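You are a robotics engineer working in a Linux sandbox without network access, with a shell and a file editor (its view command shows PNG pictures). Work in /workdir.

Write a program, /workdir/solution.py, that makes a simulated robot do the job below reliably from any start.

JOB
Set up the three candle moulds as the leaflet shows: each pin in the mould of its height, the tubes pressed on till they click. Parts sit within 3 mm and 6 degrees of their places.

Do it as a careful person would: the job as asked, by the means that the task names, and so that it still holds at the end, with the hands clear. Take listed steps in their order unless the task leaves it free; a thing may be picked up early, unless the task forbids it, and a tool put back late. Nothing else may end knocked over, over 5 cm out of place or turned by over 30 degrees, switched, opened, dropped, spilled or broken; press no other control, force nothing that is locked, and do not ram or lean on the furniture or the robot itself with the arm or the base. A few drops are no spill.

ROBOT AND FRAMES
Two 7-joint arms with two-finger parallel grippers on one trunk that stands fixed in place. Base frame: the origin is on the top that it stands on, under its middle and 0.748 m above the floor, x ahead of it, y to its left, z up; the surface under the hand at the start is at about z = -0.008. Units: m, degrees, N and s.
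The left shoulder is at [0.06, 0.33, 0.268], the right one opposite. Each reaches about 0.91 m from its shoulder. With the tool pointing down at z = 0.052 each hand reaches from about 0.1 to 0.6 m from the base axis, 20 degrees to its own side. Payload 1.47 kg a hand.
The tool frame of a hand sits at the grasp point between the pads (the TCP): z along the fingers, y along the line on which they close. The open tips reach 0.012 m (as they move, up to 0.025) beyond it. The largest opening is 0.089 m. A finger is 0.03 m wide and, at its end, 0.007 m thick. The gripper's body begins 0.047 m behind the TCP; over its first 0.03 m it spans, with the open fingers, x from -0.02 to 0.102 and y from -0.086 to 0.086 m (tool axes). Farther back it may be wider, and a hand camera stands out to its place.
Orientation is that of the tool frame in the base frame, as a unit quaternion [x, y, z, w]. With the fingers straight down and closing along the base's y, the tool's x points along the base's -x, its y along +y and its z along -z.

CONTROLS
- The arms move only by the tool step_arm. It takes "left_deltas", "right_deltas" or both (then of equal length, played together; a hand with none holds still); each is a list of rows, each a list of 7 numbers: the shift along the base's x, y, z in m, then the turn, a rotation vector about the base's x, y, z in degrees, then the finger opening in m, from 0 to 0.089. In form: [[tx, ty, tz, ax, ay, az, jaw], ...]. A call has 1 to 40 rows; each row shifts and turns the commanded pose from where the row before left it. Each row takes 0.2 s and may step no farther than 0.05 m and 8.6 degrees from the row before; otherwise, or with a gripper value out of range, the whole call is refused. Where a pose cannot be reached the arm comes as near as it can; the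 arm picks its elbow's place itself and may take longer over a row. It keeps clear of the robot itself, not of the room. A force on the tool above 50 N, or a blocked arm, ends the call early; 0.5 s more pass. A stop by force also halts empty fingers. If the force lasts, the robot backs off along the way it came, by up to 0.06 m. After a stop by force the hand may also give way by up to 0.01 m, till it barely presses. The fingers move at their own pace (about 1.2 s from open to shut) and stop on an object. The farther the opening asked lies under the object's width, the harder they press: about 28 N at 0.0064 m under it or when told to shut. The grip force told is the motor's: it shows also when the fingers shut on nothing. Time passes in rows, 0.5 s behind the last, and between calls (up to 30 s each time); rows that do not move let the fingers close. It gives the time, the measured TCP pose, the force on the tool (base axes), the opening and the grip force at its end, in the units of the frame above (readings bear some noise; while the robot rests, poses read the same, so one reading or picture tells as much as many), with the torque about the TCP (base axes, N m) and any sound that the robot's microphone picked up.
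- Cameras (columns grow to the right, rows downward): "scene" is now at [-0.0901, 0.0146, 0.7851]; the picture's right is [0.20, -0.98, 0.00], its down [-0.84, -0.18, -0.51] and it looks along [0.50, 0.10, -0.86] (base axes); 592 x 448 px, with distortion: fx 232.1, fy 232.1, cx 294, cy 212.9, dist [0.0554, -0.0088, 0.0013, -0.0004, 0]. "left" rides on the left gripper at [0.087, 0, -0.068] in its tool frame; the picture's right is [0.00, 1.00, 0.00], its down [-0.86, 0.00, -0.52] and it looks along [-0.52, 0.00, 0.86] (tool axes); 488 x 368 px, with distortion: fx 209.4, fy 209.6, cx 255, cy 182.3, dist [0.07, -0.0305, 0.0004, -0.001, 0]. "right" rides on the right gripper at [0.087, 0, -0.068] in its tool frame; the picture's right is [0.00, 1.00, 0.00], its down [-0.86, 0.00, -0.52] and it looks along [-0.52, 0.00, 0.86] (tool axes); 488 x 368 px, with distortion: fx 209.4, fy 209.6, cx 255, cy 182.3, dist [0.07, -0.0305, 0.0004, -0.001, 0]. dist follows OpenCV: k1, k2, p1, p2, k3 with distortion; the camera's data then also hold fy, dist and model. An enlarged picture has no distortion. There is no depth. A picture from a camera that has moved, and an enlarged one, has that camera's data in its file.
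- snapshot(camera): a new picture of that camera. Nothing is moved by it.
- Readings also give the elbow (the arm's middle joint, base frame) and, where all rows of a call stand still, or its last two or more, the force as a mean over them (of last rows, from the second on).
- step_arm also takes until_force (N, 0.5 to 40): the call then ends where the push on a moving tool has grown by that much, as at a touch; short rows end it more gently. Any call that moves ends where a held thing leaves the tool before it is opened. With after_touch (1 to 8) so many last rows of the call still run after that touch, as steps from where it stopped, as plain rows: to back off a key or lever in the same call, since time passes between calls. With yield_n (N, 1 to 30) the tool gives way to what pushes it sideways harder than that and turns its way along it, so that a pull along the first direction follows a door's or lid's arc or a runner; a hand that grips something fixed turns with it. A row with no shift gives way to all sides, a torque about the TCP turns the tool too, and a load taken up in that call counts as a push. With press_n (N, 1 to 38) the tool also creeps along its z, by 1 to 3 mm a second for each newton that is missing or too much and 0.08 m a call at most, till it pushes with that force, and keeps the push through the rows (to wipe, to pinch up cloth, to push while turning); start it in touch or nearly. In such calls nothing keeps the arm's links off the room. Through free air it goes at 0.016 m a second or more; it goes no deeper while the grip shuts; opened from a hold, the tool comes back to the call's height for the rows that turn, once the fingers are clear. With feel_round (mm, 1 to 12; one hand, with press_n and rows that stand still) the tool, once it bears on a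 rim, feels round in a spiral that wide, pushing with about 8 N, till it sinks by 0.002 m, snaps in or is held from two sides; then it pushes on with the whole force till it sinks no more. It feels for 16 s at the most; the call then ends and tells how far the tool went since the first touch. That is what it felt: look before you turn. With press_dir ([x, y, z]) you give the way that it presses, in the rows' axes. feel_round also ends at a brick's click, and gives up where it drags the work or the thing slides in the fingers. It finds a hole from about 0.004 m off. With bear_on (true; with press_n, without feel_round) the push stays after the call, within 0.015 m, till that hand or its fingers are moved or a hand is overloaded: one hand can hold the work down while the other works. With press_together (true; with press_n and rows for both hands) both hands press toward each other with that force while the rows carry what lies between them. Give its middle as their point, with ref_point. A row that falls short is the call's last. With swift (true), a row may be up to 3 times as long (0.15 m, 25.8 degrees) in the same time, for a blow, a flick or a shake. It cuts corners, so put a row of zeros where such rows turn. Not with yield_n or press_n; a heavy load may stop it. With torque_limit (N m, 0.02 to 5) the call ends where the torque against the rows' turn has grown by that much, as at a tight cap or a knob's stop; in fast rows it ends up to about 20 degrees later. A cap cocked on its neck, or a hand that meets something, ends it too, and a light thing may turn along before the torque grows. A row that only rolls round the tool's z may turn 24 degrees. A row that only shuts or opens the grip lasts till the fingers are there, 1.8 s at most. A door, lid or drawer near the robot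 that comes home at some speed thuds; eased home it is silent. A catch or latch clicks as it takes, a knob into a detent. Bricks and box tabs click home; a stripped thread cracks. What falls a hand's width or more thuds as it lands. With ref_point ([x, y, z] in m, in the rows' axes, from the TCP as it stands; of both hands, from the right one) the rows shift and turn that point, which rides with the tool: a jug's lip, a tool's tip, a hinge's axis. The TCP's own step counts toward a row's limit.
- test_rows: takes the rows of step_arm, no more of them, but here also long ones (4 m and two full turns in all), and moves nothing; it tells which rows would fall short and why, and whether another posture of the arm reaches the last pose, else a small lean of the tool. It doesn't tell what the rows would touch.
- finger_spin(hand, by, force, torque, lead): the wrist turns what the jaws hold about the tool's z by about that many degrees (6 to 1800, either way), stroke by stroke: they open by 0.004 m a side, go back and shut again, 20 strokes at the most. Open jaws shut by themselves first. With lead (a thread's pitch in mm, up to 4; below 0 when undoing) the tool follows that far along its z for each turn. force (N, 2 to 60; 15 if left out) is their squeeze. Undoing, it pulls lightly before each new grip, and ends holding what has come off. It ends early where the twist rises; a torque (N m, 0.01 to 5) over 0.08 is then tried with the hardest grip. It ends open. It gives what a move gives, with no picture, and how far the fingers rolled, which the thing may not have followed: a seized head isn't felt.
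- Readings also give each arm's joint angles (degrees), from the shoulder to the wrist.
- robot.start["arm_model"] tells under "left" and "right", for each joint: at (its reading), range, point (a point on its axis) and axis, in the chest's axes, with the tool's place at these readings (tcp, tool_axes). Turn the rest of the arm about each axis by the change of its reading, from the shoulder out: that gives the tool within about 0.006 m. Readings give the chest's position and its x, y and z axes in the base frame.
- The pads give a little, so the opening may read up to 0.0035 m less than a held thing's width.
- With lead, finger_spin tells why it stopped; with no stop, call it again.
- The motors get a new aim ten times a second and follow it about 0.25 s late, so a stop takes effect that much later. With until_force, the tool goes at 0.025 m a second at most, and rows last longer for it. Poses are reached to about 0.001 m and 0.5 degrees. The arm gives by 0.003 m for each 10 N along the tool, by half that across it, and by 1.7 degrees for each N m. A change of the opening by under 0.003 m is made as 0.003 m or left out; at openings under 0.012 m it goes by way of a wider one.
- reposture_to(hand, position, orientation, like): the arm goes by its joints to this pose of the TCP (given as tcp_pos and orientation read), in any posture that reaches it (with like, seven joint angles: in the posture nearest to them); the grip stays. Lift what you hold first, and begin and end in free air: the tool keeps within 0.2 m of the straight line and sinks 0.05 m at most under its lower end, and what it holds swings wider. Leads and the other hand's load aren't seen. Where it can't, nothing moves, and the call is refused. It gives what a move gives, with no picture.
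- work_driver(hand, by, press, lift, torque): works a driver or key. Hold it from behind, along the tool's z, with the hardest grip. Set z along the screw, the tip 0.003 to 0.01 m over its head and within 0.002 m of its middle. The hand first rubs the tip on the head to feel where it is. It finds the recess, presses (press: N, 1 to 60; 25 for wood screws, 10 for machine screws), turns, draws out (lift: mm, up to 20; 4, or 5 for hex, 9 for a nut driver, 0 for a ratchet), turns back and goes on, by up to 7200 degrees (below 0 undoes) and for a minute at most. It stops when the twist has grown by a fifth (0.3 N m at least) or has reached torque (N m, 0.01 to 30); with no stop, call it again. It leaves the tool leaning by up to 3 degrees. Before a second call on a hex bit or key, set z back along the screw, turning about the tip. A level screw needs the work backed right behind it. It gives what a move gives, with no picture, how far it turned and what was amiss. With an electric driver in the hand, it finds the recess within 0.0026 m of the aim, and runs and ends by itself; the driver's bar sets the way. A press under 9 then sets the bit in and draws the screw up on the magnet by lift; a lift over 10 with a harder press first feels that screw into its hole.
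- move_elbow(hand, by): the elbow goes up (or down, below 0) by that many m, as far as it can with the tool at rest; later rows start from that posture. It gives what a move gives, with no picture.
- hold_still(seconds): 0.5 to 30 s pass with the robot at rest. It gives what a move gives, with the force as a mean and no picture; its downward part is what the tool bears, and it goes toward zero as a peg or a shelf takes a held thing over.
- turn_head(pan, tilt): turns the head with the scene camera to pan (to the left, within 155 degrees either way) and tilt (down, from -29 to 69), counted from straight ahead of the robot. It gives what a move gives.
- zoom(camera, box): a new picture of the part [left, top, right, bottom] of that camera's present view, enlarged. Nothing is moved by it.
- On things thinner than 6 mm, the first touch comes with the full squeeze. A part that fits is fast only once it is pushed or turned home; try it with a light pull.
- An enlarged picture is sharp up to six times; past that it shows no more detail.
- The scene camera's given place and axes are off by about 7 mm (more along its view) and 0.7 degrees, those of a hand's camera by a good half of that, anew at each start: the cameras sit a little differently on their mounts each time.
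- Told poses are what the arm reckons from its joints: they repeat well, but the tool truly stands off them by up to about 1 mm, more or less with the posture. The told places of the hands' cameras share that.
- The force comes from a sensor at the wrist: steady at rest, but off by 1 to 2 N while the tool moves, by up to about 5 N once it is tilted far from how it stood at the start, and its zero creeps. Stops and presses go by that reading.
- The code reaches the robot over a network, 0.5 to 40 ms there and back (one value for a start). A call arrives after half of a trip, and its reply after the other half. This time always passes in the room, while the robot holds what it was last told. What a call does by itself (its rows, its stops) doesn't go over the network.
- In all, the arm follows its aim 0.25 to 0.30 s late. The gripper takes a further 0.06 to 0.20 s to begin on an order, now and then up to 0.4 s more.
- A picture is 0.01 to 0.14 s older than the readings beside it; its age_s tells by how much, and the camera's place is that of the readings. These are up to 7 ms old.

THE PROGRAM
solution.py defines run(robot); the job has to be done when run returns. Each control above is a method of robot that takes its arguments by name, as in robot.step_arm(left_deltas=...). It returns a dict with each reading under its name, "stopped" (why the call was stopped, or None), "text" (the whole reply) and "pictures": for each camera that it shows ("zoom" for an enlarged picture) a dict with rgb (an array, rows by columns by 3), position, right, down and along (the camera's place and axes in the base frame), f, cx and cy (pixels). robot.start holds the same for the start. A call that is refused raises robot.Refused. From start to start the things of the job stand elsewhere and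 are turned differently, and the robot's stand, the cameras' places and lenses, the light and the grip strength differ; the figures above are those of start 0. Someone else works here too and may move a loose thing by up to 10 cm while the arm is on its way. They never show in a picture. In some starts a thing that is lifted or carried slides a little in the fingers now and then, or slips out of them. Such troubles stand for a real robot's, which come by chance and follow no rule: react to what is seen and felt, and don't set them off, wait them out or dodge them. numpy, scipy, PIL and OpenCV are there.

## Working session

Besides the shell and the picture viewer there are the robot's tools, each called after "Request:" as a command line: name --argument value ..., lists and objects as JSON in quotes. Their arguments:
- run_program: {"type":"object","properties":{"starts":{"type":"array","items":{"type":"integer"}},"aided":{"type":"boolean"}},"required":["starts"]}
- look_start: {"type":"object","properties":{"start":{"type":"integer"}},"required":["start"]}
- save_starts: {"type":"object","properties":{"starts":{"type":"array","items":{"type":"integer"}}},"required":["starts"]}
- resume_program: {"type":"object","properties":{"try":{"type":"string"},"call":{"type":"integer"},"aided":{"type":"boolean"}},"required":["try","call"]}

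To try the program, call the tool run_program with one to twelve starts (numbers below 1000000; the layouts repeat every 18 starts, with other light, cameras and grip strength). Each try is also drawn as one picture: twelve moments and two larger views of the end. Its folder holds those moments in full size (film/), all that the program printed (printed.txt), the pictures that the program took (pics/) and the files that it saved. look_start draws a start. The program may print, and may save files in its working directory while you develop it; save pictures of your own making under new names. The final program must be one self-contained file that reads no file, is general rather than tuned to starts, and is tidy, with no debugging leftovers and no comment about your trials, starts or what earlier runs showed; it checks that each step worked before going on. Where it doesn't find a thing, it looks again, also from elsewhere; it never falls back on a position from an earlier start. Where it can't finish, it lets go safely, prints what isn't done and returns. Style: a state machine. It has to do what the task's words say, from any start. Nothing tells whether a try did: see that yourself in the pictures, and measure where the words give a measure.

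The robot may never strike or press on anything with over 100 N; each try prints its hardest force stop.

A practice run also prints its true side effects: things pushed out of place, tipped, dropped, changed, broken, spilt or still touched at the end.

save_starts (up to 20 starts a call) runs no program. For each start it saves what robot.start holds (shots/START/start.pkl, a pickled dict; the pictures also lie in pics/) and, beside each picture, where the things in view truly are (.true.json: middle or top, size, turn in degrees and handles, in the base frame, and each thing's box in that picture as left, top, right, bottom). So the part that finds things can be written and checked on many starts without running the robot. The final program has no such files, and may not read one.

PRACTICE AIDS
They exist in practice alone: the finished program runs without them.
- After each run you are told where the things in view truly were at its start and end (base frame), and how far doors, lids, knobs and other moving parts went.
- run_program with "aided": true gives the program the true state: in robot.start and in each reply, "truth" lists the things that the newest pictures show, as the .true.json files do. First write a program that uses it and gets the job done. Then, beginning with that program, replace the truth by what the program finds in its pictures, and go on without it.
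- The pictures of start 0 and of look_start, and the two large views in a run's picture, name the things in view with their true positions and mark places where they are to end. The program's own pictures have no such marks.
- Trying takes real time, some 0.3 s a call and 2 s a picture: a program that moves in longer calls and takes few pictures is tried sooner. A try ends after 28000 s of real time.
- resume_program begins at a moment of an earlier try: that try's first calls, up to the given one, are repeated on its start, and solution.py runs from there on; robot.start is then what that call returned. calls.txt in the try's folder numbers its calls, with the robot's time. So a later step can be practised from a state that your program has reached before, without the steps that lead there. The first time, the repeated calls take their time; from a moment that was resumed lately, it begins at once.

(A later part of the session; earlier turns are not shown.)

```bash
cd /workdir && cat src/f_job.py
```

```text
# ---------------------------------------------------------------------- job

SURVEYS_ALLOWED, SETBACKS_A_PART, SETBACKS_IN_ALL = 4, 10, 40
PIN_HOPS = np.array([(0, 0), (2.5, 0), (-2.5, 0), (0, 2), (0, -2), (5, 0), (-5, 0), (7.5, 0), (-7.5, 0)]) * MM
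KEYS = list(itertools.product(KINDS, range(3)))

# The middles of the regions that cover the table within the arms' reach.
MIDDLE, LEFT, RIGHT = grid([0.32], [0.1, 0.39, -0.22], [0])
REGIONS = np.vstack([MIDDLE, LEFT, RIGHT, grid([0.1, 0.48], [-0.1, 0.15], [0]), grid([0.2], [-0.4, 0.5], [0])])


class State(enum.Enum):
    RISE = enum.auto()
    SURVEY = enum.auto()
    CHOOSE = enum.auto()
    FIND = enum.auto()
    PICK = enum.auto()
    HAND_OVER = enum.auto()
    MOUNT = enum.auto()
    PRESS = enum.auto()
    VERIFY = enum.auto()
    LET_GO = enum.auto()
    FINAL_CHECK = enum.auto()
    WITHDRAW = enum.auto()
    DONE = enum.auto()


class Job:
    """The state machine. Each state is a method of the same name, which returns the next state."""

    def __init__(self, robot):
        self.hands = self.left, self.right = Hand(robot, "left"), Hand(robot, "right")
        self.bench = Bench([hand.arm for hand in self.hands])
        self.hand, self.key = self.left, None
        self.surveyed, self.sought, self.clicked, self.checked = False, set(), set(), set()
        self.last_seen, self.taken_from, self.vanished = {}, {}, collections.defaultdict(list)
        self.setbacks, self.rejections = collections.Counter(), collections.Counter()

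    def run(self):
        state = State.RISE
        while state is not State.DONE:
            try:
                state = getattr(self, state.name.lower())()
            except Exception as trouble:  # Whatever goes wrong, the hands have to let go safely.
                print(f"Setback in {state.name}: {trouble}.")
                self.setbacks[self.key] += 1
                if isinstance(trouble, Dropped):
                    self.last_seen[trouble.part.key] = trouble.part.middle
                state = {State.LET_GO: State.CHOOSE, State.WITHDRAW: State.DONE}.get(state, State.LET_GO)
        undone = [f"{SIZES[size]} {kind}" for kind, size in KEYS if (kind, size) not in self.bench.mounted]
        print(f"Not done: {', '.join(undone)}." if undone else "All three moulds are set up.")

    # Moving about

    def other(self, hand):
        return self.right if hand is self.left else self.left

    def nearer(self, point):
        return min(self.hands, key=lambda hand: abs(hand.arm.distance(point) - 0.38))

    def draw_back(self, hand):
        """Takes the hand up into free air."""
        raised = hand.pose.no_lower(0.2)
        hand.move(raised, Pose(self.bench.standoff(raised.tcp), raised.axes))

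    def park(self, hand):
        if not hand.parked:
            self.set_wrist(hand, PARKED)
            self.swing_over(hand, hand.arm.forward(PARKED)[0], PARKED)
            hand.parked = True

    def set_wrist(self, hand, posture):
        """Turns the wrist over, or back, if the posture needs that."""
        if is_turned_over(posture) != is_turned_over(hand.joints):
            for joints in WRIST_TURN if is_turned_over(posture) else WRIST_TURN[::-1]:
                self.swing_over(hand, hand.arm.forward(joints)[0], joints)

    def travel(self, hand, goal, *later):
        """Takes the hand to the goal, with the other one out of its way."""
        self.park(self.other(hand))
        self.cross(hand, goal, *later)

    def cross(self, hand, goal, *later):
        """Takes the hand to the goal, in a posture that also reaches the later poses."""
        posture = hand.arm.posture_for(goal, *later)
        if posture is None:
            raise OutOfReach(f"the {hand.side} hand does not reach {goal.tcp.round(2)}")
        hand.parked = False
        self.set_wrist(hand, posture)
        start = hand.pose
        if difference(start, goal.at_height(start.tcp[2])) < 15:
            hand.move(start.no_lower(goal.tcp[2]), goal.no_lower(start.tcp[2]), goal)
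        else:
            self.swing_over(hand, goal, hand.arm.solve(goal, posture))

    def crossing(self, hand, start, end):
        """The lowest clear height for a swing between two sets of joint angles, and the angles at its end; or None."""
        arm = hand.arm
        for height in np.arange(min(arm.forward(joints)[0].tcp[2] for joints in (start, end)), 0.42, 0.025):
            first, last = arm.lifted(start, height), arm.lifted(end, height)
            if first is None or last is None:
                break
            if self.bench.is_clear(hand.boxes(), (arm.forward(joints)[0] for joints in np.linspace(first, last, 28))):
                return height, last
        return None

    def swing_by(self, hand, stops, goal, joints):
        """Goes up, across by way of the stops' joint angles, and down."""
        route = [hand.joints, *stops, joints]
        crossings = [self.crossing(hand, *leg) for leg in zip(route, route[1:])]
        if not all(crossings):
            raise OutOfReach(f"the {hand.side} hand has no clear way to {goal.tcp.round(2)}")
        for pose, (height, end) in zip([*(hand.arm.forward(stop)[0] for stop in stops), goal], crossings):
            if height > hand.pose.tcp[2] + 4 * MM:
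                hand.move(hand.pose.at_height(height))
            hand.swing_to(pose.no_lower(height - 4 * MM), end)
        if hand.pose.tcp[2] > goal.tcp[2] + 2 * MM:
            hand.move(goal)

    def swing_over(self, hand, goal, joints):
        """Swings straight to the goal, or else by way of the middle of the table, where the hand is rolled."""
        try:
            self.swing_by(hand, [], goal, joints)
        except OutOfReach:
            self.draw_back(hand)
            station = WRIST_TURN[-1 if is_turned_over(joints) else 0]
            self.swing_by(hand, [np.r_[station[:6], end[6]] for end in (hand.joints, joints)], goal, joints)

    def enter(self, hand, ways, jaw):
        """Takes the hand to the first pose of the least awkward of the ways. Gives that way's last pose."""
        def cost(way):
            return (sum(self.bench.awkwardness(hand, pose, jaw, obstacles) for pose in way)
                    + length(turn_between(hand.pose.axes, way[0].axes)) / 1000)

        obstacles = self.bench.obstacles()
        open_ways = (way for way in sorted(ways, key=cost) if cost(way) < np.inf and hand.arm.reaches(*way))
        for way in itertools.islice(open_ways, 4):
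            with contextlib.suppress(OutOfReach):
                self.travel(hand, *way)
                return way[-1]
        raise OutOfReach(f"the {hand.side} hand does not get to {ways[0][0].tcp.round(2)}")

    # Looking about

    def overviews(self, hand, centre):
        """Views of a region from high up on three sides, each taken when it is asked for."""
        for side in (-100, 0, 100):
            try:
                self.travel(hand, hand.viewpoint(flat(centre), hand.arm.azimuth(centre) - side * hand.outward))
            except OutOfReach:
                continue
            yield hand.look(flat(centre), 2.3 * REGION)

    def close_views(self, hand, thing, rise=0.0):
        """Two views of a thing from different sides, with the tool just over it or by the rise higher.

        Where room is short the hand may stand off, unless the thing is then behind the fingers.
        """
        if not hand.held:
            hand.set_jaw(max(hand.jaw, 0.05))
        over = flat(thing.middle) + UP * (thing.hull[:, 2].max() + 0.05 + rise)
        yaw, span = heading(hand.pose.axes[:, 0]), 0.07 + 0.7 * thing.height
        ways = [[Pose(spot, pointing_down(yaw + first + by)) for by in steps(0, last, 25)]
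                for spot in (over, self.bench.standoff(over)) for first in range(0, 360, 20) for last in (100, -100)]
        ways = [way for way in ways if all((over - pose.tcp) @ pose.axes[:, 0] > -0.01 for pose in way)]
        second = self.enter(hand, ways, hand.width)
        view = hand.look(thing.middle, span)
        self.travel(hand, second)
        return [view, hand.look(thing.middle, span)]

    def locate_plate(self, hand):
        bench = self.bench
        known = [bench.plate.foot] if bench.plate else []
        level = bench.table + PLATE_THICKNESS * MM * bench.plate.scale if known else bench.table
        for centre in [*known, *(REGIONS + UP * level)]:
            for view in self.overviews(hand, centre):
                plate = find_plate([view], centre, bench.plate.scale if known else None)
                if plate:
                    bench.move_plate(plate.moved(UP * (level - plate.foot[2])))
                    return view
        raise Trouble("the plate is not to be seen")

    def calibrate(self, hand):
        """Measures the plate, and how the hand's camera sits on its mount, by views from all round and a touch.

        The left hand goes first; the right hand's heights are then made to agree with it.
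        """
        bench = self.bench
        views = [self.locate_plate(hand)]
        plate = rough = bench.plate
        bench.back = plate.foot[0] + 0.13
        azimuth = hand.arm.azimuth(plate.foot)

        def view_from(yaw, aside, height):
            spot = bench.standoff(plate.foot + attitude(azimuth) @ [0, aside, height])
            self.travel(hand, Pose(spot, pointing_down(azimuth + yaw)))
            return hand.look(plate.foot, 0.1 + 0.7 * height)

        hand.set_jaw(0.04)
        views += [view_from(*place) for place in ((-130, 0.05, 0.2), (0, 0, 0.16), (130, -0.05, 0.2))]
        plate = fit(plate, views, freedom((20, 20, 5), (FIXED, FIXED, 5), 0.05), 15 * MM, mount_error=hand.mount_error)
        between_rings = plate.to_world(plate.shape.seats[:2].mean(0)) + UP * finger_reach(hand.width)
        poses = [Pose(between_rings, pointing_down(heading(plate.axes[:, 0]) + by)) for by in (0, 180)]
        touch = self.enter(hand, descents(poses, 0.04), hand.width)
        if not hand.feel(touch.backed(-0.025), pace=0.002):
            raise Trouble("the plate is not to be felt")
        plate = plate.moved(UP * (hand.pose.tcp[2] - between_rings[2]))
        hand.move(hand.pose.backed(0.04))
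        hand.set_jaw(FULL_OPENING)
        views += [view_from(yaw, 0, 0.07) for yaw in (110, 0, -110)]
        plate = fit(plate, views, freedom((20, 20, FIXED), (FIXED, FIXED, 5), 0.05), 8 * MM, mount_error=hand.mount_error)
        if min(rate(plate, [view]) for view in views) < 2 * SEEN:
            hand.mount_error[:] = 0
            raise Trouble("the views of the plate disagree")
        if hand is self.right:
            hand.height_error += plate.foot[2] - rough.foot[2]
            plate = plate.moved(UP * (rough.foot - plate.foot))
        bench.move_plate(plate)
        hand.move(hand.pose.backed(0.12))

    def region_views(self, hand, centre):
        """Views of the region round the centre, by which the places of the loose parts there are checked."""
        hand.set_jaw(FULL_OPENING)
        views = list(self.overviews(hand, centre))
        if not views:
            raise OutOfReach(f"the {hand.side} hand cannot look at {centre.round(2)}")
        for part in self.bench.loose() if len(views) > 1 else []:
            if length(flat(part.middle - centre)) < REGION and not self.bench.follow(part, views, 0.03):
                self.forget(part.key)
        return views

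    def inspect(self, part):
        """The part as two close views show it near where it may be, or None."""
        return self.bench.study(part, self.close_views(self.nearer(part.middle), part, 0.025))

    def search_place(self):
        """Looks closely at the place where the wanted part belongs. Gives the part that is there, or None."""
        self.locate_plate(self.nearer(self.bench.plate.foot))
        return self.inspect(self.bench.place(*self.key))

    def search_region(self, centre, refuted):
        """Looks closely at what resembles the wanted part round the centre. Gives the part, or None."""
        bench = self.bench
        least = PLAINLY_SEEN * (1 if self.key in self.sought else 1.15)  # A second search asks for less.
        with contextlib.suppress(OutOfReach):
            views = self.region_views(self.nearer(centre), centre)
            candidates = bench.candidates([self.key], centre, views, [2 * MM, 12 * MM])
            for part in itertools.islice((part for part in candidates if bench.is_new(part, refuted)), 3):
                refuted.append(part)
                seen = self.inspect(part)
                if seen and seen.score > least and bench.is_new(seen) and self.best_grasp(seen)[0] < np.inf:
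                    return seen
        return None

    def forget(self, key):
        if key in self.bench.parts:
            self.last_seen[key] = self.bench.parts.pop(key).middle
        self.bench.mounted.discard(key)

    def note(self, seen):
        """Notes what is seen where the wanted part was sought, and tells whether it is that part.

        If it is another pin, the two have been taken for each other.
        """
        bench = self.bench
        self.forget(self.key)
        if not seen or seen.key in bench.mounted:
            return False
        mistaken = bench.parts.get(seen.key)
        if mistaken:
            bench.parts[self.key] = Thing(*self.key, mistaken.foot, mistaken.axes, mistaken.scale)
        bench.parts[seen.key] = seen
        return seen.key == self.key

    # States

    def rise(self):
        for hand in self.hands:
            hand.move(hand.pose.no_lower(0.33).shifted([-0.02, 0, 0]))
        return State.SURVEY

    def survey(self):
        """Finds the plate, then the parts on the trays beside it. A pin that is not made out is presumed in a free stand."""
        bench = self.bench
        for hand in self.hands:
            self.calibrate(hand)
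        for hand, centre, kinds in ((self.right, RIGHT, ("tube", "cap")), (self.left, LEFT, ("plug", "pin"))):
            keys = [key for key in KEYS if key[0] in kinds]
            self.last_seen.update(dict.fromkeys(keys, centre))
            for part in bench.candidates(keys, centre, self.region_views(hand, centre), [2 * MM]):
                if (part.score > PLAINLY_SEEN or bench.holder(part)) and bench.is_new(part):
                    bench.parts.setdefault(part.key, part)
        for key, stand in zip((key for key in KEYS if key[0] == "pin" and key not in bench.parts), bench.free_stands()):
            bench.parts[key] = Thing(*key, stand.foot, np.eye(3), stand.scale)
        bench.take_in([bench.plate, *bench.loose()])
        self.surveyed = True
        return State.CHOOSE

    def choose(self):
        """Takes the leaflet's steps in their order."""
        bench = self.bench
        if self.setbacks[None] >= SURVEYS_ALLOWED or sum(self.setbacks.values()) >= SETBACKS_IN_ALL:
            return State.WITHDRAW
        if not self.surveyed:
            return State.SURVEY
        undone = [key for key in KEYS if key not in bench.mounted]
        given_up = {size for kind, size in undone if self.setbacks[kind, size] >= SETBACKS_A_PART}
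< truncated lines 310-384 >
...  self.hand = hand
        return grasp

    def look_at_part(self, distance, rolls):
        """Looks at the part that is to be taken, and at its neighbours, with the hand rolled from the grasp."""
        bench, grasp = self.bench, self.plan_grasp()
        hand, part = self.hand, bench.parts[self.key]
        over = Pose(bench.standoff(grasp.pose.backed(distance).tcp), grasp.pose.axes)
        try:
            self.enter(hand, [[*map(over.rolled, steps(roll, 0, 27)), grasp.pose] for roll in rolls], grasp.opening)
        except OutOfReach:
            hand.failed_poses.append(grasp.pose)
            raise
        hand.set_jaw(max(grasp.opening, 0.06))
        view = hand.look(part.middle, 0.06 + 1.2 * distance)
        if not bench.follow(part, [view], 0.03):
            self.forget(self.key)
            self.vanished[self.key].append(part)
            raise Trouble(f"the {part} is not where it was")
        for other in bench.loose():
            if other.key != self.key and view.shows((bench.holder(other) or other).hull).mean() > 0.7:
                bench.follow(other, [view], 0.03)
        return view

    def approach(self):
        """Looks at the part from the side and from over it, till both looks agree on where and how it lies."""
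        bench = self.bench
        for least_spread, most_apart in ((45, 6 * MM), (45, 9 * MM), (25, 12 * MM), (0, 12 * MM)):
            views = [self.look_at_part(0.11, (80, -80))]
            before = bench.parts[self.key]
            views.append(self.look_at_part(0.045, [0]))
            part = bench.parts[self.key]
            if angle(*(flat(view.eye - part.middle) for view in views)) < least_spread:
                continue
            if not bench.holder(part):
                bench.update(part, bench.study(part, views) or part)
            if apart(before, part) < most_apart and bench.follow(bench.parts[self.key], views, 3 * MM):
                return views
        raise Trouble(f"the {before} does not lie still")

    def pick(self):
        bench, views = self.bench, self.approach()
        holder = bench.holder(bench.parts[self.key])
        if holder and not self.note(bench.pin_in(holder, views)):
            raise Trouble(f"the {bench.place(*self.key)} is not in this {holder.kind}")
        if self.key[0] == "pin" and not holder:
            bench.note_rims(bench.parts[self.key], views)
        grasp = self.plan_grasp()
        hand, part = self.hand, righted(bench.parts[self.key], bench.table)
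        if difference(hand.pose, grasp.pose.backed(0.045)) > 10:
            self.travel(hand, grasp.pose.backed(0.045), grasp.pose)
        hand.set_jaw(grasp.opening)
        if hand.feel(grasp.pose.backed(0.045), grasp.pose):
            # The tips need room to swing in, but have to stay down on the table to get a lying pin.
            room = max(finger_reach(grasp.width) - finger_reach(grasp.opening), 0) + 0.3 * MM
            hand.move(hand.pose.backed(-MM if part.kind == "pin" else room))
        short = hand.pose.tcp[2] - grasp.pose.tcp[2] > (9 if part.kind == "pin" else 6) * MM
        if short or not hand.take(part, grasp.width):
            for either in self.hands:
                either.failed_poses += [grasp.pose, grasp.pose.rolled(180)]
            hand.set_jaw(grasp.opening)
            hand.move(grasp.pose.backed(0.06))
            raise Trouble(f"the fingers did not get round the {part}")
        self.forget(self.key)
        self.taken_from.setdefault(self.key, part.middle)
        self.rejections[self.key] = 0
        if part.kind == "cap" and bench.is_threaded(part, views):  # A snug cap would lift its mould.
            self.insert(hand, bench.base(*self.key), bench.place(*self.key))
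            return State.VERIFY
        hand.move(hand.pose.backed(0.03), pace=0.01)
        return State.MOUNT if hand.held.axis[2] < -0.75 else State.HAND_OVER

    def meeting(self, giver, taker):
        """The giver's pose and the taker's grasp for passing the part on, as low as there is room."""
        bench = self.bench
        way = -1 if giver.held.axis[0] > 0.5 else 1
        axes = pointing_down(90 * way * giver.outward, -way * angle(UP, -giver.held.axis) / 2)
        for height, y, side in grid(steps(0.15, 0.3, 0.03), [bench.plate.foot[1] - 0.16, 0], [1, -1]):
            pose = Pose(np.array([0.33, y, bench.table + height]), axes)
            part = pose.to_world(giver.held)
            across = unit(np.cross(-part.axis, [side, 0, 0]))
            grasp = end_grasp(part, np.c_[np.cross(across, -part.axis), across, -part.axis])
            ways = (giver, [pose, pose.backed(0.09)]), (taker, [grasp.pose, grasp.pose.backed(0.11)])
            if all(bench.is_clear(hand.boxes(), poses) and hand.arm.reaches(*poses) for hand, poses in ways):
                return pose, grasp
        raise OutOfReach("the hands cannot meet")

    def hand_over(self):
        """Passes a part that is held by its side or its foot to the other hand, which takes it by its top."""
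        giver, taker = self.hand, self.other(self.hand)
        sight_load(giver, giver.look(giver.load.middle, 0.11))
        taker.set_jaw(2 * giver.held.radius + 20 * MM)
        pose, grasp = self.meeting(giver, taker)
        self.travel(giver, pose, pose.backed(0.09))
        self.cross(taker, grasp.pose.backed(0.11), grasp.pose)
        try:
            for distance in (0.07, 0.035):
                taker.move(grasp.pose.backed(distance))
                giver.rest()
                sight_load(giver, taker.look(giver.load.middle, 0.11))
                grasp = end_grasp(giver.load, swing(grasp.pose.axes[:, 2], -giver.load.axis) @ grasp.pose.axes)
            if taker.feel(grasp.pose.backed(0.03), grasp.pose) or not taker.take(giver.load, grasp.width):
                taker.set_jaw(grasp.opening)
                raise Trouble(f"the {taker.side} hand did not get hold of the {giver.held}")
        except Trouble:
            taker.move(grasp.pose.backed(0.11))
            raise
        self.hand = taker
        giver.release()
        giver.move(pose.backed(0.09))
        taker.rest()
        return State.MOUNT

    def sight_base(self, hand, base, reach=MM):
        """Looks at the held part and at what it goes on, which it may hide. Gives the latter, or None if it is gone."""
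        bench = self.bench
        view = hand.look((hand.load.middle + base.top) / 2, 0.09 + 0.5 * length(hand.load.top - base.top))
        sight_load(hand, view)
        seen = bench.sight(base, [view], reach, [hand.load])
        if seen:
            bench.update(base, seen)
            return seen
        return base if rate(bench.plate, [view], [*bench.things(), hand.load]) > 1.6 * SEEN and reach == MM else None

    def line_up(self, hand, base, place):
        """Brings the held part just over the base. Gives the base as it is seen from there, or None."""
        pin = self.bench.parts["pin", place.size] if place.kind in ("tube", "cap") else base
        nearest = placing(hand.held, place, hand.pose.axes)
        turns = range(0, 360, 180 if place.kind == "cap" else 15)
        poses = [placing(hand.held, place, turn(UP, by) @ nearest.axes) for by in turns]
        goal = self.enter(hand, descents(poses, pin.top[2] - place.foot[2] + 0.03), hand.width + 16 * MM)
        base = self.sight_base(hand, base, 12 * MM)
        if not base:
            return None
        entry = flat(base.top) + UP * ((pin if place.kind == "cap" else base).top[2] + 7 * MM)
        hover = placing(hand.held, place.moved(entry - place.foot), goal.axes)
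        if hand.feel(hover.no_lower(hand.pose.tcp[2]), hover, pace=0.005):
            raise Trouble(f"something is in the way of the {place}")
        return self.sight_base(hand, base)

    def thread(self, hand, tube, place):
        """Brings the cap's hub over the tip of the leaning pin, and with it to the middle of the tube.

        Gives the tube as it is seen from there, or None.
        """
        pin = self.bench.parts["pin", place.size]
        views = self.close_views(hand, pin.moved(UP * 0.4 * pin.height))
        foot = pin.foot + flat((self.bench.sight(tube, views, hiding=[hand.load]) or tube).foot - pin.foot)
        lean = flat(standing_pin(pin.size, foot, pin.scale, views, [tube]).top - foot)
        tube = self.line_up(hand, tube, place)
        if not tube:
            return None
        on_rim = placing(hand.held, place.moved(tube.top - place.foot), hand.pose.axes)
        aside = on_rim.shifted(0.85 * lean + UP * 4 * MM)
        if hand.feel(aside.no_lower(hand.pose.tcp[2]), aside, on_rim.shifted(UP * 3 * MM), pace=0.002):
            hand.move(hand.pose.backed(0.02))
            raise Trouble(f"the {place} has missed its pin")
        return self.sight_base(hand, tube) or tube

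    def insert(self, hand, base, place):
        """Lowers the held part on the base till it bears at the height of the place, and lets go."""
        slack = {"plug": 4.8, "pin": 6, "tube": 6, "cap": 3}[place.kind] * MM
        hover = hand.pose.tcp[2]
        for hop in PIN_HOPS if place.kind == "pin" else np.zeros((3, 2)):
            goal = placing(hand.held, place.moved(flat(base.top - place.foot)), hand.pose.axes)
            goal, unloaded = goal.shifted(flat(goal.axes[:, :2] @ hop)), hand.wrench
            below = goal.tcp[2] - 6 * MM
            touched = hand.feel(goal.no_lower(hover), goal.at_height(below), pace=0.002)
            if hand.pose.tcp[2] > goal.tcp[2] + slack:
                entered = max(hand.pose.tcp[2] - 4 * MM, goal.tcp[2] + slack - MM)
                if place.kind == "pin":
                    hand.push(unloaded, 7.0, entered)
                else:
                    hand.edge_in(unloaded, entered)
                touched = hand.feel(hand.pose.at_height(below), pace=0.002)
            if touched and hand.pose.tcp[2] < goal.tcp[2] + slack:
                if place.kind == "plug":
                    hand.push(unloaded, 7.5, below - MM, twist=True)
                self.bench.parts[place.key] = hand.load.moved(UP * max(place.foot[2] - hand.load.foot[2], 0))
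                hand.release()
                return hand.move(hand.pose.backed(0.045), pace=0.015)
            hand.move(hand.pose.no_lower(hover), pace=0.01)
            base = self.sight_base(hand, base) or base
        hand.move(hand.pose.backed(0.02))
        raise Trouble(f"the {place} does not go home")

    def mount(self):
        bench, hand, place = self.bench, self.hand, self.bench.place(*self.key)
        bring, clicks = self.thread if place.kind == "cap" else self.line_up, hand.clicks
        base = bring(hand, bench.base(*self.key), place)
        if not base:
            self.locate_plate(hand)
            place = bench.place(*self.key)
            base = bring(hand, bench.base(*self.key), place)
        if not base:
            base = bench.base(*self.key)
            bench.mounted -= {base.key, ("pin", base.size)} if base.kind == "plug" else {base.key}
            raise Trouble(f"the {base} is not to be seen")
        self.insert(hand, base, place)
        if hand.clicks > clicks:
            self.clicked.add(self.key)
        return State.PRESS if place.kind == "tube" else State.VERIFY

    def press(self):
        """Presses a tube on with the fingertips on its rim, till it clicks."""
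        hand, tube = self.hand, self.bench.parts[self.key].facing(UP)
        if self.key in self.clicked:
            return State.VERIFY
        jaw = 2 * tube.radius - 9 * MM
        yaw, clicks = heading(hand.pose.axes[:, 0]), hand.clicks
        tops = [Pose(tube.top, pointing_down(yaw + by)).backed(finger_reach(jaw)) for by in range(0, 360, 30)]
        top = self.enter(hand, descents(tops, 0.025), jaw)
        hand.set_jaw(jaw)
        unloaded = hand.wrench
        if hand.feel(top.backed(-8 * MM), pace=0.002) and hand.pose.tcp[2] < top.tcp[2] + 6 * MM:
            hand.push(unloaded, 39.0, top.tcp[2] - 14 * MM)
        hand.move(top.backed(0.025))
        if hand.clicks > clicks:
            self.clicked.add(self.key)
        return State.VERIFY

    def verify(self):
        """Sees that the part sits as the leaflet shows; a tube has to sit very well if its click was not heard."""
        bench, part = self.bench, self.bench.parts[self.key]
        views = self.close_views(self.hand, part)
        seen, unheard = bench.study(part, views), part.kind == "tube" and self.key not in self.clicked
        if not (self.note(seen) and bench.sits(seen, 0.45 if unheard else 1)
                and (part.kind != "cap" or bench.is_threaded(seen, views))):
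            self.clicked.discard(self.key)
            self.rejections[self.key] += 1
            raise Trouble(f"the {part} is not in its place")
        bench.parts[self.key] = seen.facing(UP).moved(UP * (bench.place(*self.key).middle - seen.middle))
        bench.mounted.add(self.key)
        return State.CHOOSE

    def let_go(self):
        """Sets down what a hand still holds, and draws the hand back."""
        for hand in self.hands:
            if hand.held:
                self.set_down(hand)
            if not hand.parked:
                self.draw_back(hand)
        return State.CHOOSE

    def set_down(self, hand):
        """Puts the held part back where it was taken from, or failing that straight down."""
        bench, part, stands = self.bench, hand.held, self.bench.free_stands()
        try:
            if part.kind == "pin" and not part.lies and stands:
                place = Thing(*part.key, stands[0].foot, np.eye(3), part.scale)
                stand = self.line_up(hand, stands[0], place)
                if stand:
                    return self.insert(hand, stand, place)
            spot = self.taken_from[part.key]
            poses = [Pose(flat(spot - pointing_down(yaw) @ part.middle) + UP * (bench.table + part.hull[:, 2].max()),
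                          pointing_down(yaw)) for yaw in range(0, 360, 30)]
            self.enter(hand, descents(poses, 0.05), hand.width + 16 * MM)
        finally:
            if hand.held:
                hand.move(Pose(hand.pose.tcp, swing(hand.pose.axes[:, 2], -UP) @ hand.pose.axes))
                hand.feel(hand.pose.at_height(bench.table))
                bench.parts[part.key] = hand.load
                hand.release()
                hand.move(hand.pose.backed(0.05))

    def final_check(self):
        """Looks once more at the top part of each mould."""
        for size in set(range(3)) - self.checked:
            self.checked.add(size)
            built = [(kind, size) for kind in KINDS if (kind, size) in self.bench.mounted]
            if built and built[-1] != self.key:
                self.key = built[-1]
                return State.VERIFY
        return State.WITHDRAW

    def withdraw(self):
        for hand in self.hands:
            self.park(hand)
        return State.DONE


def run(robot):
    Job(robot).run()
```

```bash
cd /workdir && sed -n 305,390p src/f_job.py; cat src/a_base.py src/b_parts.py
```

```text
            return State.WITHDRAW
        if not self.surveyed:
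            return State.SURVEY
        undone = [key for key in KEYS if key not in bench.mounted]
        given_up = {size for kind, size in undone if self.setbacks[kind, size] >= SETBACKS_A_PART}
        undone = [key for key in undone if key[1] not in given_up]
        if not undone:
            return State.FINAL_CHECK
        step = [key for key in undone if key[0] == undone[0][0]]
        missing = sorted((key for key in step if key not in bench.parts), key=lambda key: self.setbacks[key])
        step = [key for key in step if key in bench.parts]
        if missing and not (step and missing[0] in self.sought):
            self.key = missing[0]
            return State.FIND
        pressed = step[0][0] == "tube"
        placed = [key for key in step if bench.sits(bench.parts[key], 2.4 if pressed else 1) and self.rejections[key] < 3]
        if placed:
            self.key, self.hand = placed[0], self.nearer(bench.parts[placed[0]].foot)
            return State.PRESS if pressed else State.VERIFY
        self.key = min(step, key=self.rank)
        return State.PICK

    def rank(self, key):
        """What has fallen on the plate is taken first, then what lies most free."""
        part = self.bench.parts[key]
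        in_the_way = self.bench.off_plate(part.hull).min() < 0
        return self.best_grasp(part)[0] + self.setbacks[key] + 0.2 * part.size - 8 * in_the_way

    def find(self):
        """Looks round the part's last place, then over the whole table. What has twice vanished from a spot is not it."""
        bench, last = self.bench, self.last_seen[self.key]
        pairs = itertools.combinations(self.vanished[self.key], 2)
        refuted = [first for first, second in pairs if apart(first, second) < 0.02]
        searches = [functools.partial(self.search_region, centre, refuted) for centre in (last, *REGIONS)]
        if length(flat(last - bench.place(*self.key).foot)) < 0.04:
            searches.insert(0, self.search_place)
        for look in searches:
            self.note(look())
            if self.key in bench.parts:
                return State.CHOOSE
        self.sought.add(self.key)
        self.setbacks[self.key] += 1
        raise Trouble(f"the {bench.place(*self.key)} is not to be seen")

    def grasp_cost(self, part, hand, grasp, obstacles):
        """How awkward a grasp is, with what is to follow.

        A standing pin is best taken so that the pads straighten it, a lying one so that it points
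        away from the camera, and a cap so that there is room to put it on.
        """
        bench, place = self.bench, self.bench.place(*part.key)
        mounting = hand if righted(part, bench.table).axis[2] > 0.75 else self.other(hand)
        cost = (bench.awkwardness(hand, grasp.pose, grasp.opening, obstacles) + hand.arm.distance(part.middle)
                + 5 * (mounting.arm.distance(place.foot) > 0.69))
        if bench.holder(part):
            cost += 0.03 * np.degrees(part.axis @ grasp.pose.axes[:, 0]) ** 2
        if part.lies and (part.middle - grasp.pose.tcp) @ grasp.pose.axes[:, 0] > 0.015:
            cost += 0.7
        if part.kind == "cap" and mounting is hand:
            goal = placing(grasp.pose.to_tool(part), place, grasp.pose.axes)
            cost += min(bench.awkwardness(hand, goal.rolled(by), grasp.opening, obstacles) for by in (0, 180))
        return cost

    def best_grasp(self, part):
        """The cost, the hand and the grasp of the easiest way to take a part."""
        obstacles = self.bench.obstacles()
        options = [(self.grasp_cost(part, hand, grasp, obstacles), hand, grasp)
                   for hand in self.hands if hand.arm.distance(part.middle) < 0.72
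                   for grasp in grasps(part, self.bench.table)]
        for cost, hand, grasp in sorted(options, key=lambda option: option[0]):
            if cost < np.inf and hand.arm.reaches(grasp.pose, grasp.pose.backed(0.11)):
                return cost, hand, grasp
        return np.inf, None, None

    def plan_grasp(self):
        part = self.bench.parts[self.key]
        _, hand, grasp = self.best_grasp(part)
        if hand is None:
            raise OutOfReach(f"no hand reaches the {part}")
        self.hand = hand
        return grasp

    def look_at_part(self, distance, rolls):
        """Looks at the part that is to be taken, and at its neighbours, with the hand rolled from the grasp."""
        bench, grasp = self.bench, self.plan_grasp()
        hand, part = self.hand, bench.parts[self.key]
"""Sets up three candle moulds on their plate: plugs, pins, tubes, caps.

The parts are found by matching their outlines to the edges in the hand
cameras' pictures. A state machine takes one part after the other from where
it lies to its place, and looks again before and after every contact.
"""
import collections
import contextlib
import copy
import enum
import functools
import itertools
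from typing import NamedTuple

import cv2
import numpy as np
from scipy.spatial import cKDTree
from scipy.spatial.transform import Rotation

MM = 0.001
UP = np.array([0.0, 0.0, 1.0])


# ---------------------------------------------------------------- geometry

def length(v):
    return float(np.linalg.norm(v))


def unit(v):
    return np.asarray(v, float) / max(length(v), 1e-12)


def flat(v):
    """The level part of a vector."""
    return np.asarray(v, float) * [1, 1, 0]


def turn(axis, degrees):
    """The matrix of a turn about an axis."""
    return cv2.Rodrigues(unit(axis) * np.radians(degrees))[0]


def rotation_vector(matrix):
    return Rotation.from_matrix(matrix).as_rotvec()


def angle(a, b):
    """The angle between two vectors, in degrees."""
    return float(np.degrees(np.arccos(np.clip(unit(a) @ unit(b), -1, 1))))


def turn_between(first, second):
    """The turn from one set of axes to another, as a rotation vector in degrees."""
    return np.degrees(rotation_vector(second @ first.T))


def swing(a, b):
    """The shortest turn that takes direction a to direction b."""
    return turn(np.cross(a, b), angle(a, b))


def heading(v):
    return float(np.degrees(np.arctan2(v[1], v[0])))


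def wrap(degrees, period=360.0):
    return (degrees + period / 2) % period - period / 2


def attitude(yaw, lean=0.0):
    """Axes whose z leans from upright towards the heading yaw."""
    return turn(UP, yaw) @ turn([0, 1, 0], lean)


def pointing_down(yaw, tilt=0.0):
    """Tool axes with the camera's side towards yaw; a tilt raises that side."""
    return turn(UP, yaw) @ turn([1, 0, 0], 180) @ turn([0, 1, 0], tilt)


def grid(*axes):
    """All combinations of the values given for each coordinate, one a row."""
    return np.stack(np.meshgrid(*axes, indexing="ij"), -1).reshape(-1, len(axes)).astype(float)


def steps(low, high, step):
    """Even steps from low to high, none longer than step."""
    return np.linspace(low, high, int(np.ceil(abs(high - low) / step - 1e-9)) + 1)


# ------------------------------------------------------------------- parts

KINDS = ("plug", "pin", "tube", "cap")
SIZES = ("small", "medium", "large")
RED, YELLOW, TEAL, GREY, BROWN, MIRROR = range(6)

# Proportions of the kit in mm; its scale is measured on the plate.
TUBE_RADIUS = (17.0, 20.0, 23.0)
TUBE_LENGTH = (50.0, 65.0, 80.0)
RING_PITCH = 92.0
PLATE_HALF = (140.0, 45.0)
PLATE_THICKNESS = 10.0


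def circle(radius, height, count):
    a = np.linspace(0, 2 * np.pi, count, endpoint=False)
    return np.c_[radius * np.cos(a), radius * np.sin(a), np.full(count, height)]


def straight_edges(bars):
    """Points and tangents along straight edges, each given by its two ends."""
    points, tangents = np.zeros((0, 3)), np.zeros((0, 3))
    for start, end in np.array(bars, float):
        along = np.linspace(start, end, int(np.linalg.norm(end - start) ** 0.6) + 2)[1:-1]
        points = np.vstack([points, along])
        tangents = np.vstack([tangents, np.tile(unit(end - start), (len(along), 1))])
    return points, tangents


class Shape:
    """A turned part, with its foot at the origin and z as its axis. Measures are given in mm.

    solids: (inner radius, outer radius, bottom, top) of the rings that it is made of.
    rims: (radius, height) of its round edges.
    bars: the ends of its straight edges.
    """

    def __init__(self, colour, solids, rims, bars=()):
        self.solids = np.array(solids, float) * MM
        self.radius, self.height = self.solids[:, 1].max(), self.solids[:, 3].max()
        rounds = np.vstack([circle(radius, z, int(1.6 * radius) + 4) for radius, z in rims])
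        points, tangents = straight_edges(bars)
        self.points = np.vstack([rounds, points]) * MM
        self.tangents = np.vstack([np.cross(UP, rounds) / np.hypot(*rounds.T[:2])[:, None], tangents])
        self.walls = np.array([(outer, z) for _, outer, bottom, top in solids if top - bottom > 3.5
                               for z in steps(bottom + 1.5, top - 1.5, 3.5)]) * MM
        self.paint = np.vstack([circle((inner + outer) / 2, z, 6) for inner, outer, bottom, top in solids
                                for z in steps(bottom + 1, top - 1, 20)[1:]]) * MM
        self.colours = np.full(len(self.paint), colour)
        self.hull = np.vstack([circle(outer, z, int(outer) + 3) for _, outer, bottom, top in solids
                               for z in steps(bottom, top, 7)]) * MM

    def outline(self, eye):
        """Points and tangents of the edges that show from the eye."""
        radius, z = np.tile(self.walls, (2, 1)).T
        spread = np.arccos(np.clip(radius / (np.hypot(eye[0], eye[1]) + 1e-9), 0, 1))
        a = np.arctan2(eye[1], eye[0]) + spread * np.repeat([1, -1], len(self.walls))
        sides = np.c_[radius * np.cos(a), radius * np.sin(a), z][spread > 0.3]
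        points = np.vstack([self.points, sides])
        tangents = np.vstack([self.tangents, np.tile(UP, (len(sides), 1))])
        shown = ~self.hides(points, eye, -0.3 * MM)
        return points[shown], tangents[shown]

    def hides(self, points, eye, margin):
        """Which points the part, grown by the margin, hides from the eye."""
        inner, outer, bottom, top = (self.solids + np.array([-1, 1, -1, 1]) * margin).T[:, :, None]
        ray = eye - points + 1e-9
        ends = np.array([bottom - points[:, 2], top - points[:, 2]]) / ray[:, 2]
        enter, leave = np.clip(np.sort(ends, axis=0), 0, 1)
        a, b = (ray[:, :2] ** 2).sum(1), (ray[:, :2] * points[:, :2]).sum(1)
        along = np.array([np.clip(-b / a, enter, leave), enter, leave])
        radii = np.sqrt(np.abs(a * along ** 2 + 2 * b * along + (points[:, :2] ** 2).sum(1)))
        return ((leave > enter) & (radii[0] < outer) & (radii.max(0) > inner)).any(0)


class PlateShape:
    """The plate with its three rings: origin in the middle of its top, x towards the large ring."""

    def __init__(self):
        ends = np.array([(1, 1, 0), (1, -1, 0), (-1, -1, 0), (-1, 1, 0)]) * [*PLATE_HALF, 0]
        points, tangents = straight_edges([(ends[i - 1], ends[i]) for i in range(4)])
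        self.border = points * MM, tangents
        self.seats = np.outer([-1, 0, 1], [RING_PITCH * MM, 0, 0])
        self.rings = [shape_of("ring", size) for size in range(3)]
        self.paint = np.vstack([ring.paint + seat for ring, seat in zip(self.rings, self.seats)])
        self.colours = np.concatenate([ring.colours for ring in self.rings])
        top = grid(*(steps(-half, half, 6) for half in PLATE_HALF), [0]) * MM
        self.hull = np.vstack([top, *(ring.hull + seat for ring, seat in zip(self.rings, self.seats))])
        self.radius, self.height = PLATE_HALF[0] * MM, 0.0

    def outline(self, eye):
        edges = [self.border]
        for ring, seat in zip(self.rings, self.seats):
            points, tangents = ring.outline(eye - seat)
            edges.append((points + seat, tangents))
        return [np.vstack(rows) for rows in zip(*edges)]


@functools.lru_cache(maxsize=None)
def shape_of(kind, size):
    r, tall = TUBE_RADIUS[size], TUBE_LENGTH[size]
    if kind == "plug":
        return Shape(size, [(0, r + 2.7, 0, 7), (0, r - 2.5, 7, 18.4), (0, r - 5.2, 18.4, 21.4)],
                     [(r + 2.7, 1), (r + 2.7, 6.8), (r - 2.5, 8), (r - 2.5, 18.3), (r - 5.2, 21.4), (3.7, 21.4)])
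    if kind == "pin":
        return Shape(MIRROR, [(0, 2, 0, tall + 16)], [(1.2, 0), (1.2, tall + 16)])
    if kind == "tube":
        return Shape(GREY, [(r - 2, r, 0, tall)], [(r, 0.5), (r - 2, 0), (r, tall - 0.5), (r - 2, tall)])
    if kind == "cap":
        return Shape(size, [(r + 0.7, r + 3.7, 0, 8), (r - 2.3, r + 3.7, 8, 12), (2.4, 7.4, 8, 14)],
                     [(r + 3.7, 0.2), (r + 0.7, 0), (r + 3.7, 11.7), (r - 2.3, 12), (r - 2.3, 8),
                      (7.4, 13.8), (7.4, 8), (2.4, 14)],
                     [((x * 7, y, 12), (x * (r - 2), y, 12)) for x in (-1, 1) for y in (-3, 3)])
    if kind == "stand":
        return Shape(BROWN, [(0, 11, 0, 16)], [(11, 0), (11, 16)])
    if kind == "ring":
        return Shape(size, [(r + 3.5, r + 8, 0, 4.3), (r + 5.5, r + 8, 4.3, 6)],
                     [(r + 8, 0.4), (r + 8, 5.6), (r + 3.5, 4.3), (r + 3.5, 0)])
    return PlateShape()


class Thing:
    """A part of the kit at the place where it is believed to be."""

    def __init__(self, kind, size, foot, axes, scale):
        self.kind, self.size, self.scale = kind, size, scale
        self.foot, self.axes = np.array(foot, float), axes
        self.shape = shape_of(kind, size)
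        self.score = 0.0

    def __str__(self):
        return f"{SIZES[self.size]} {self.kind}"

    @property
    def key(self):
        return self.kind, self.size

    @property
    def axis(self):
        return self.axes[:, 2]

    @property
    def radius(self):
        return self.shape.radius * self.scale

    @property
    def height(self):
        return self.shape.height * self.scale

    @property
    def middle(self):
        return self.foot + self.axis * self.height / 2

    @property
    def top(self):
        return self.foot + self.axis * self.height

    @property
    def hull(self):
        return self.to_world(self.shape.hull)

    @property
    def lies(self):
        """Whether it is on its side."""
        return abs(self.axis[2]) < 0.75

    def to_world(self, points):
        return self.foot + self.scale * np.asarray(points) @ self.axes.T

    def to_own(self, points):
        return (points - self.foot) @ self.axes / self.scale

    def moved(self, shift=0.0, rotation=np.eye(3), about=None):
        """A copy that is turned about a point (its middle if none is given), then shifted."""
        about = self.middle if about is None else about
        other = copy.copy(self)
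        other.foot, other.axes = about + rotation @ (self.foot - about) + shift, rotation @ self.axes
        return other

    def facing(self, direction):
        """If both ends of the part are alike, the one towards the direction is taken as its top."""
        if self.kind in ("pin", "tube") and self.axis @ direction < 0:
            return self.moved(0, turn(self.axes[:, 0], 180))
        return self

    def outline(self, eye):
        points, tangents = self.shape.outline(self.to_own(eye))
        return self.to_world(points), tangents @ self.axes.T

    def hides(self, points, eye):
        return self.shape.hides(self.to_own(points), self.to_own(eye), 0.3 * MM)
```

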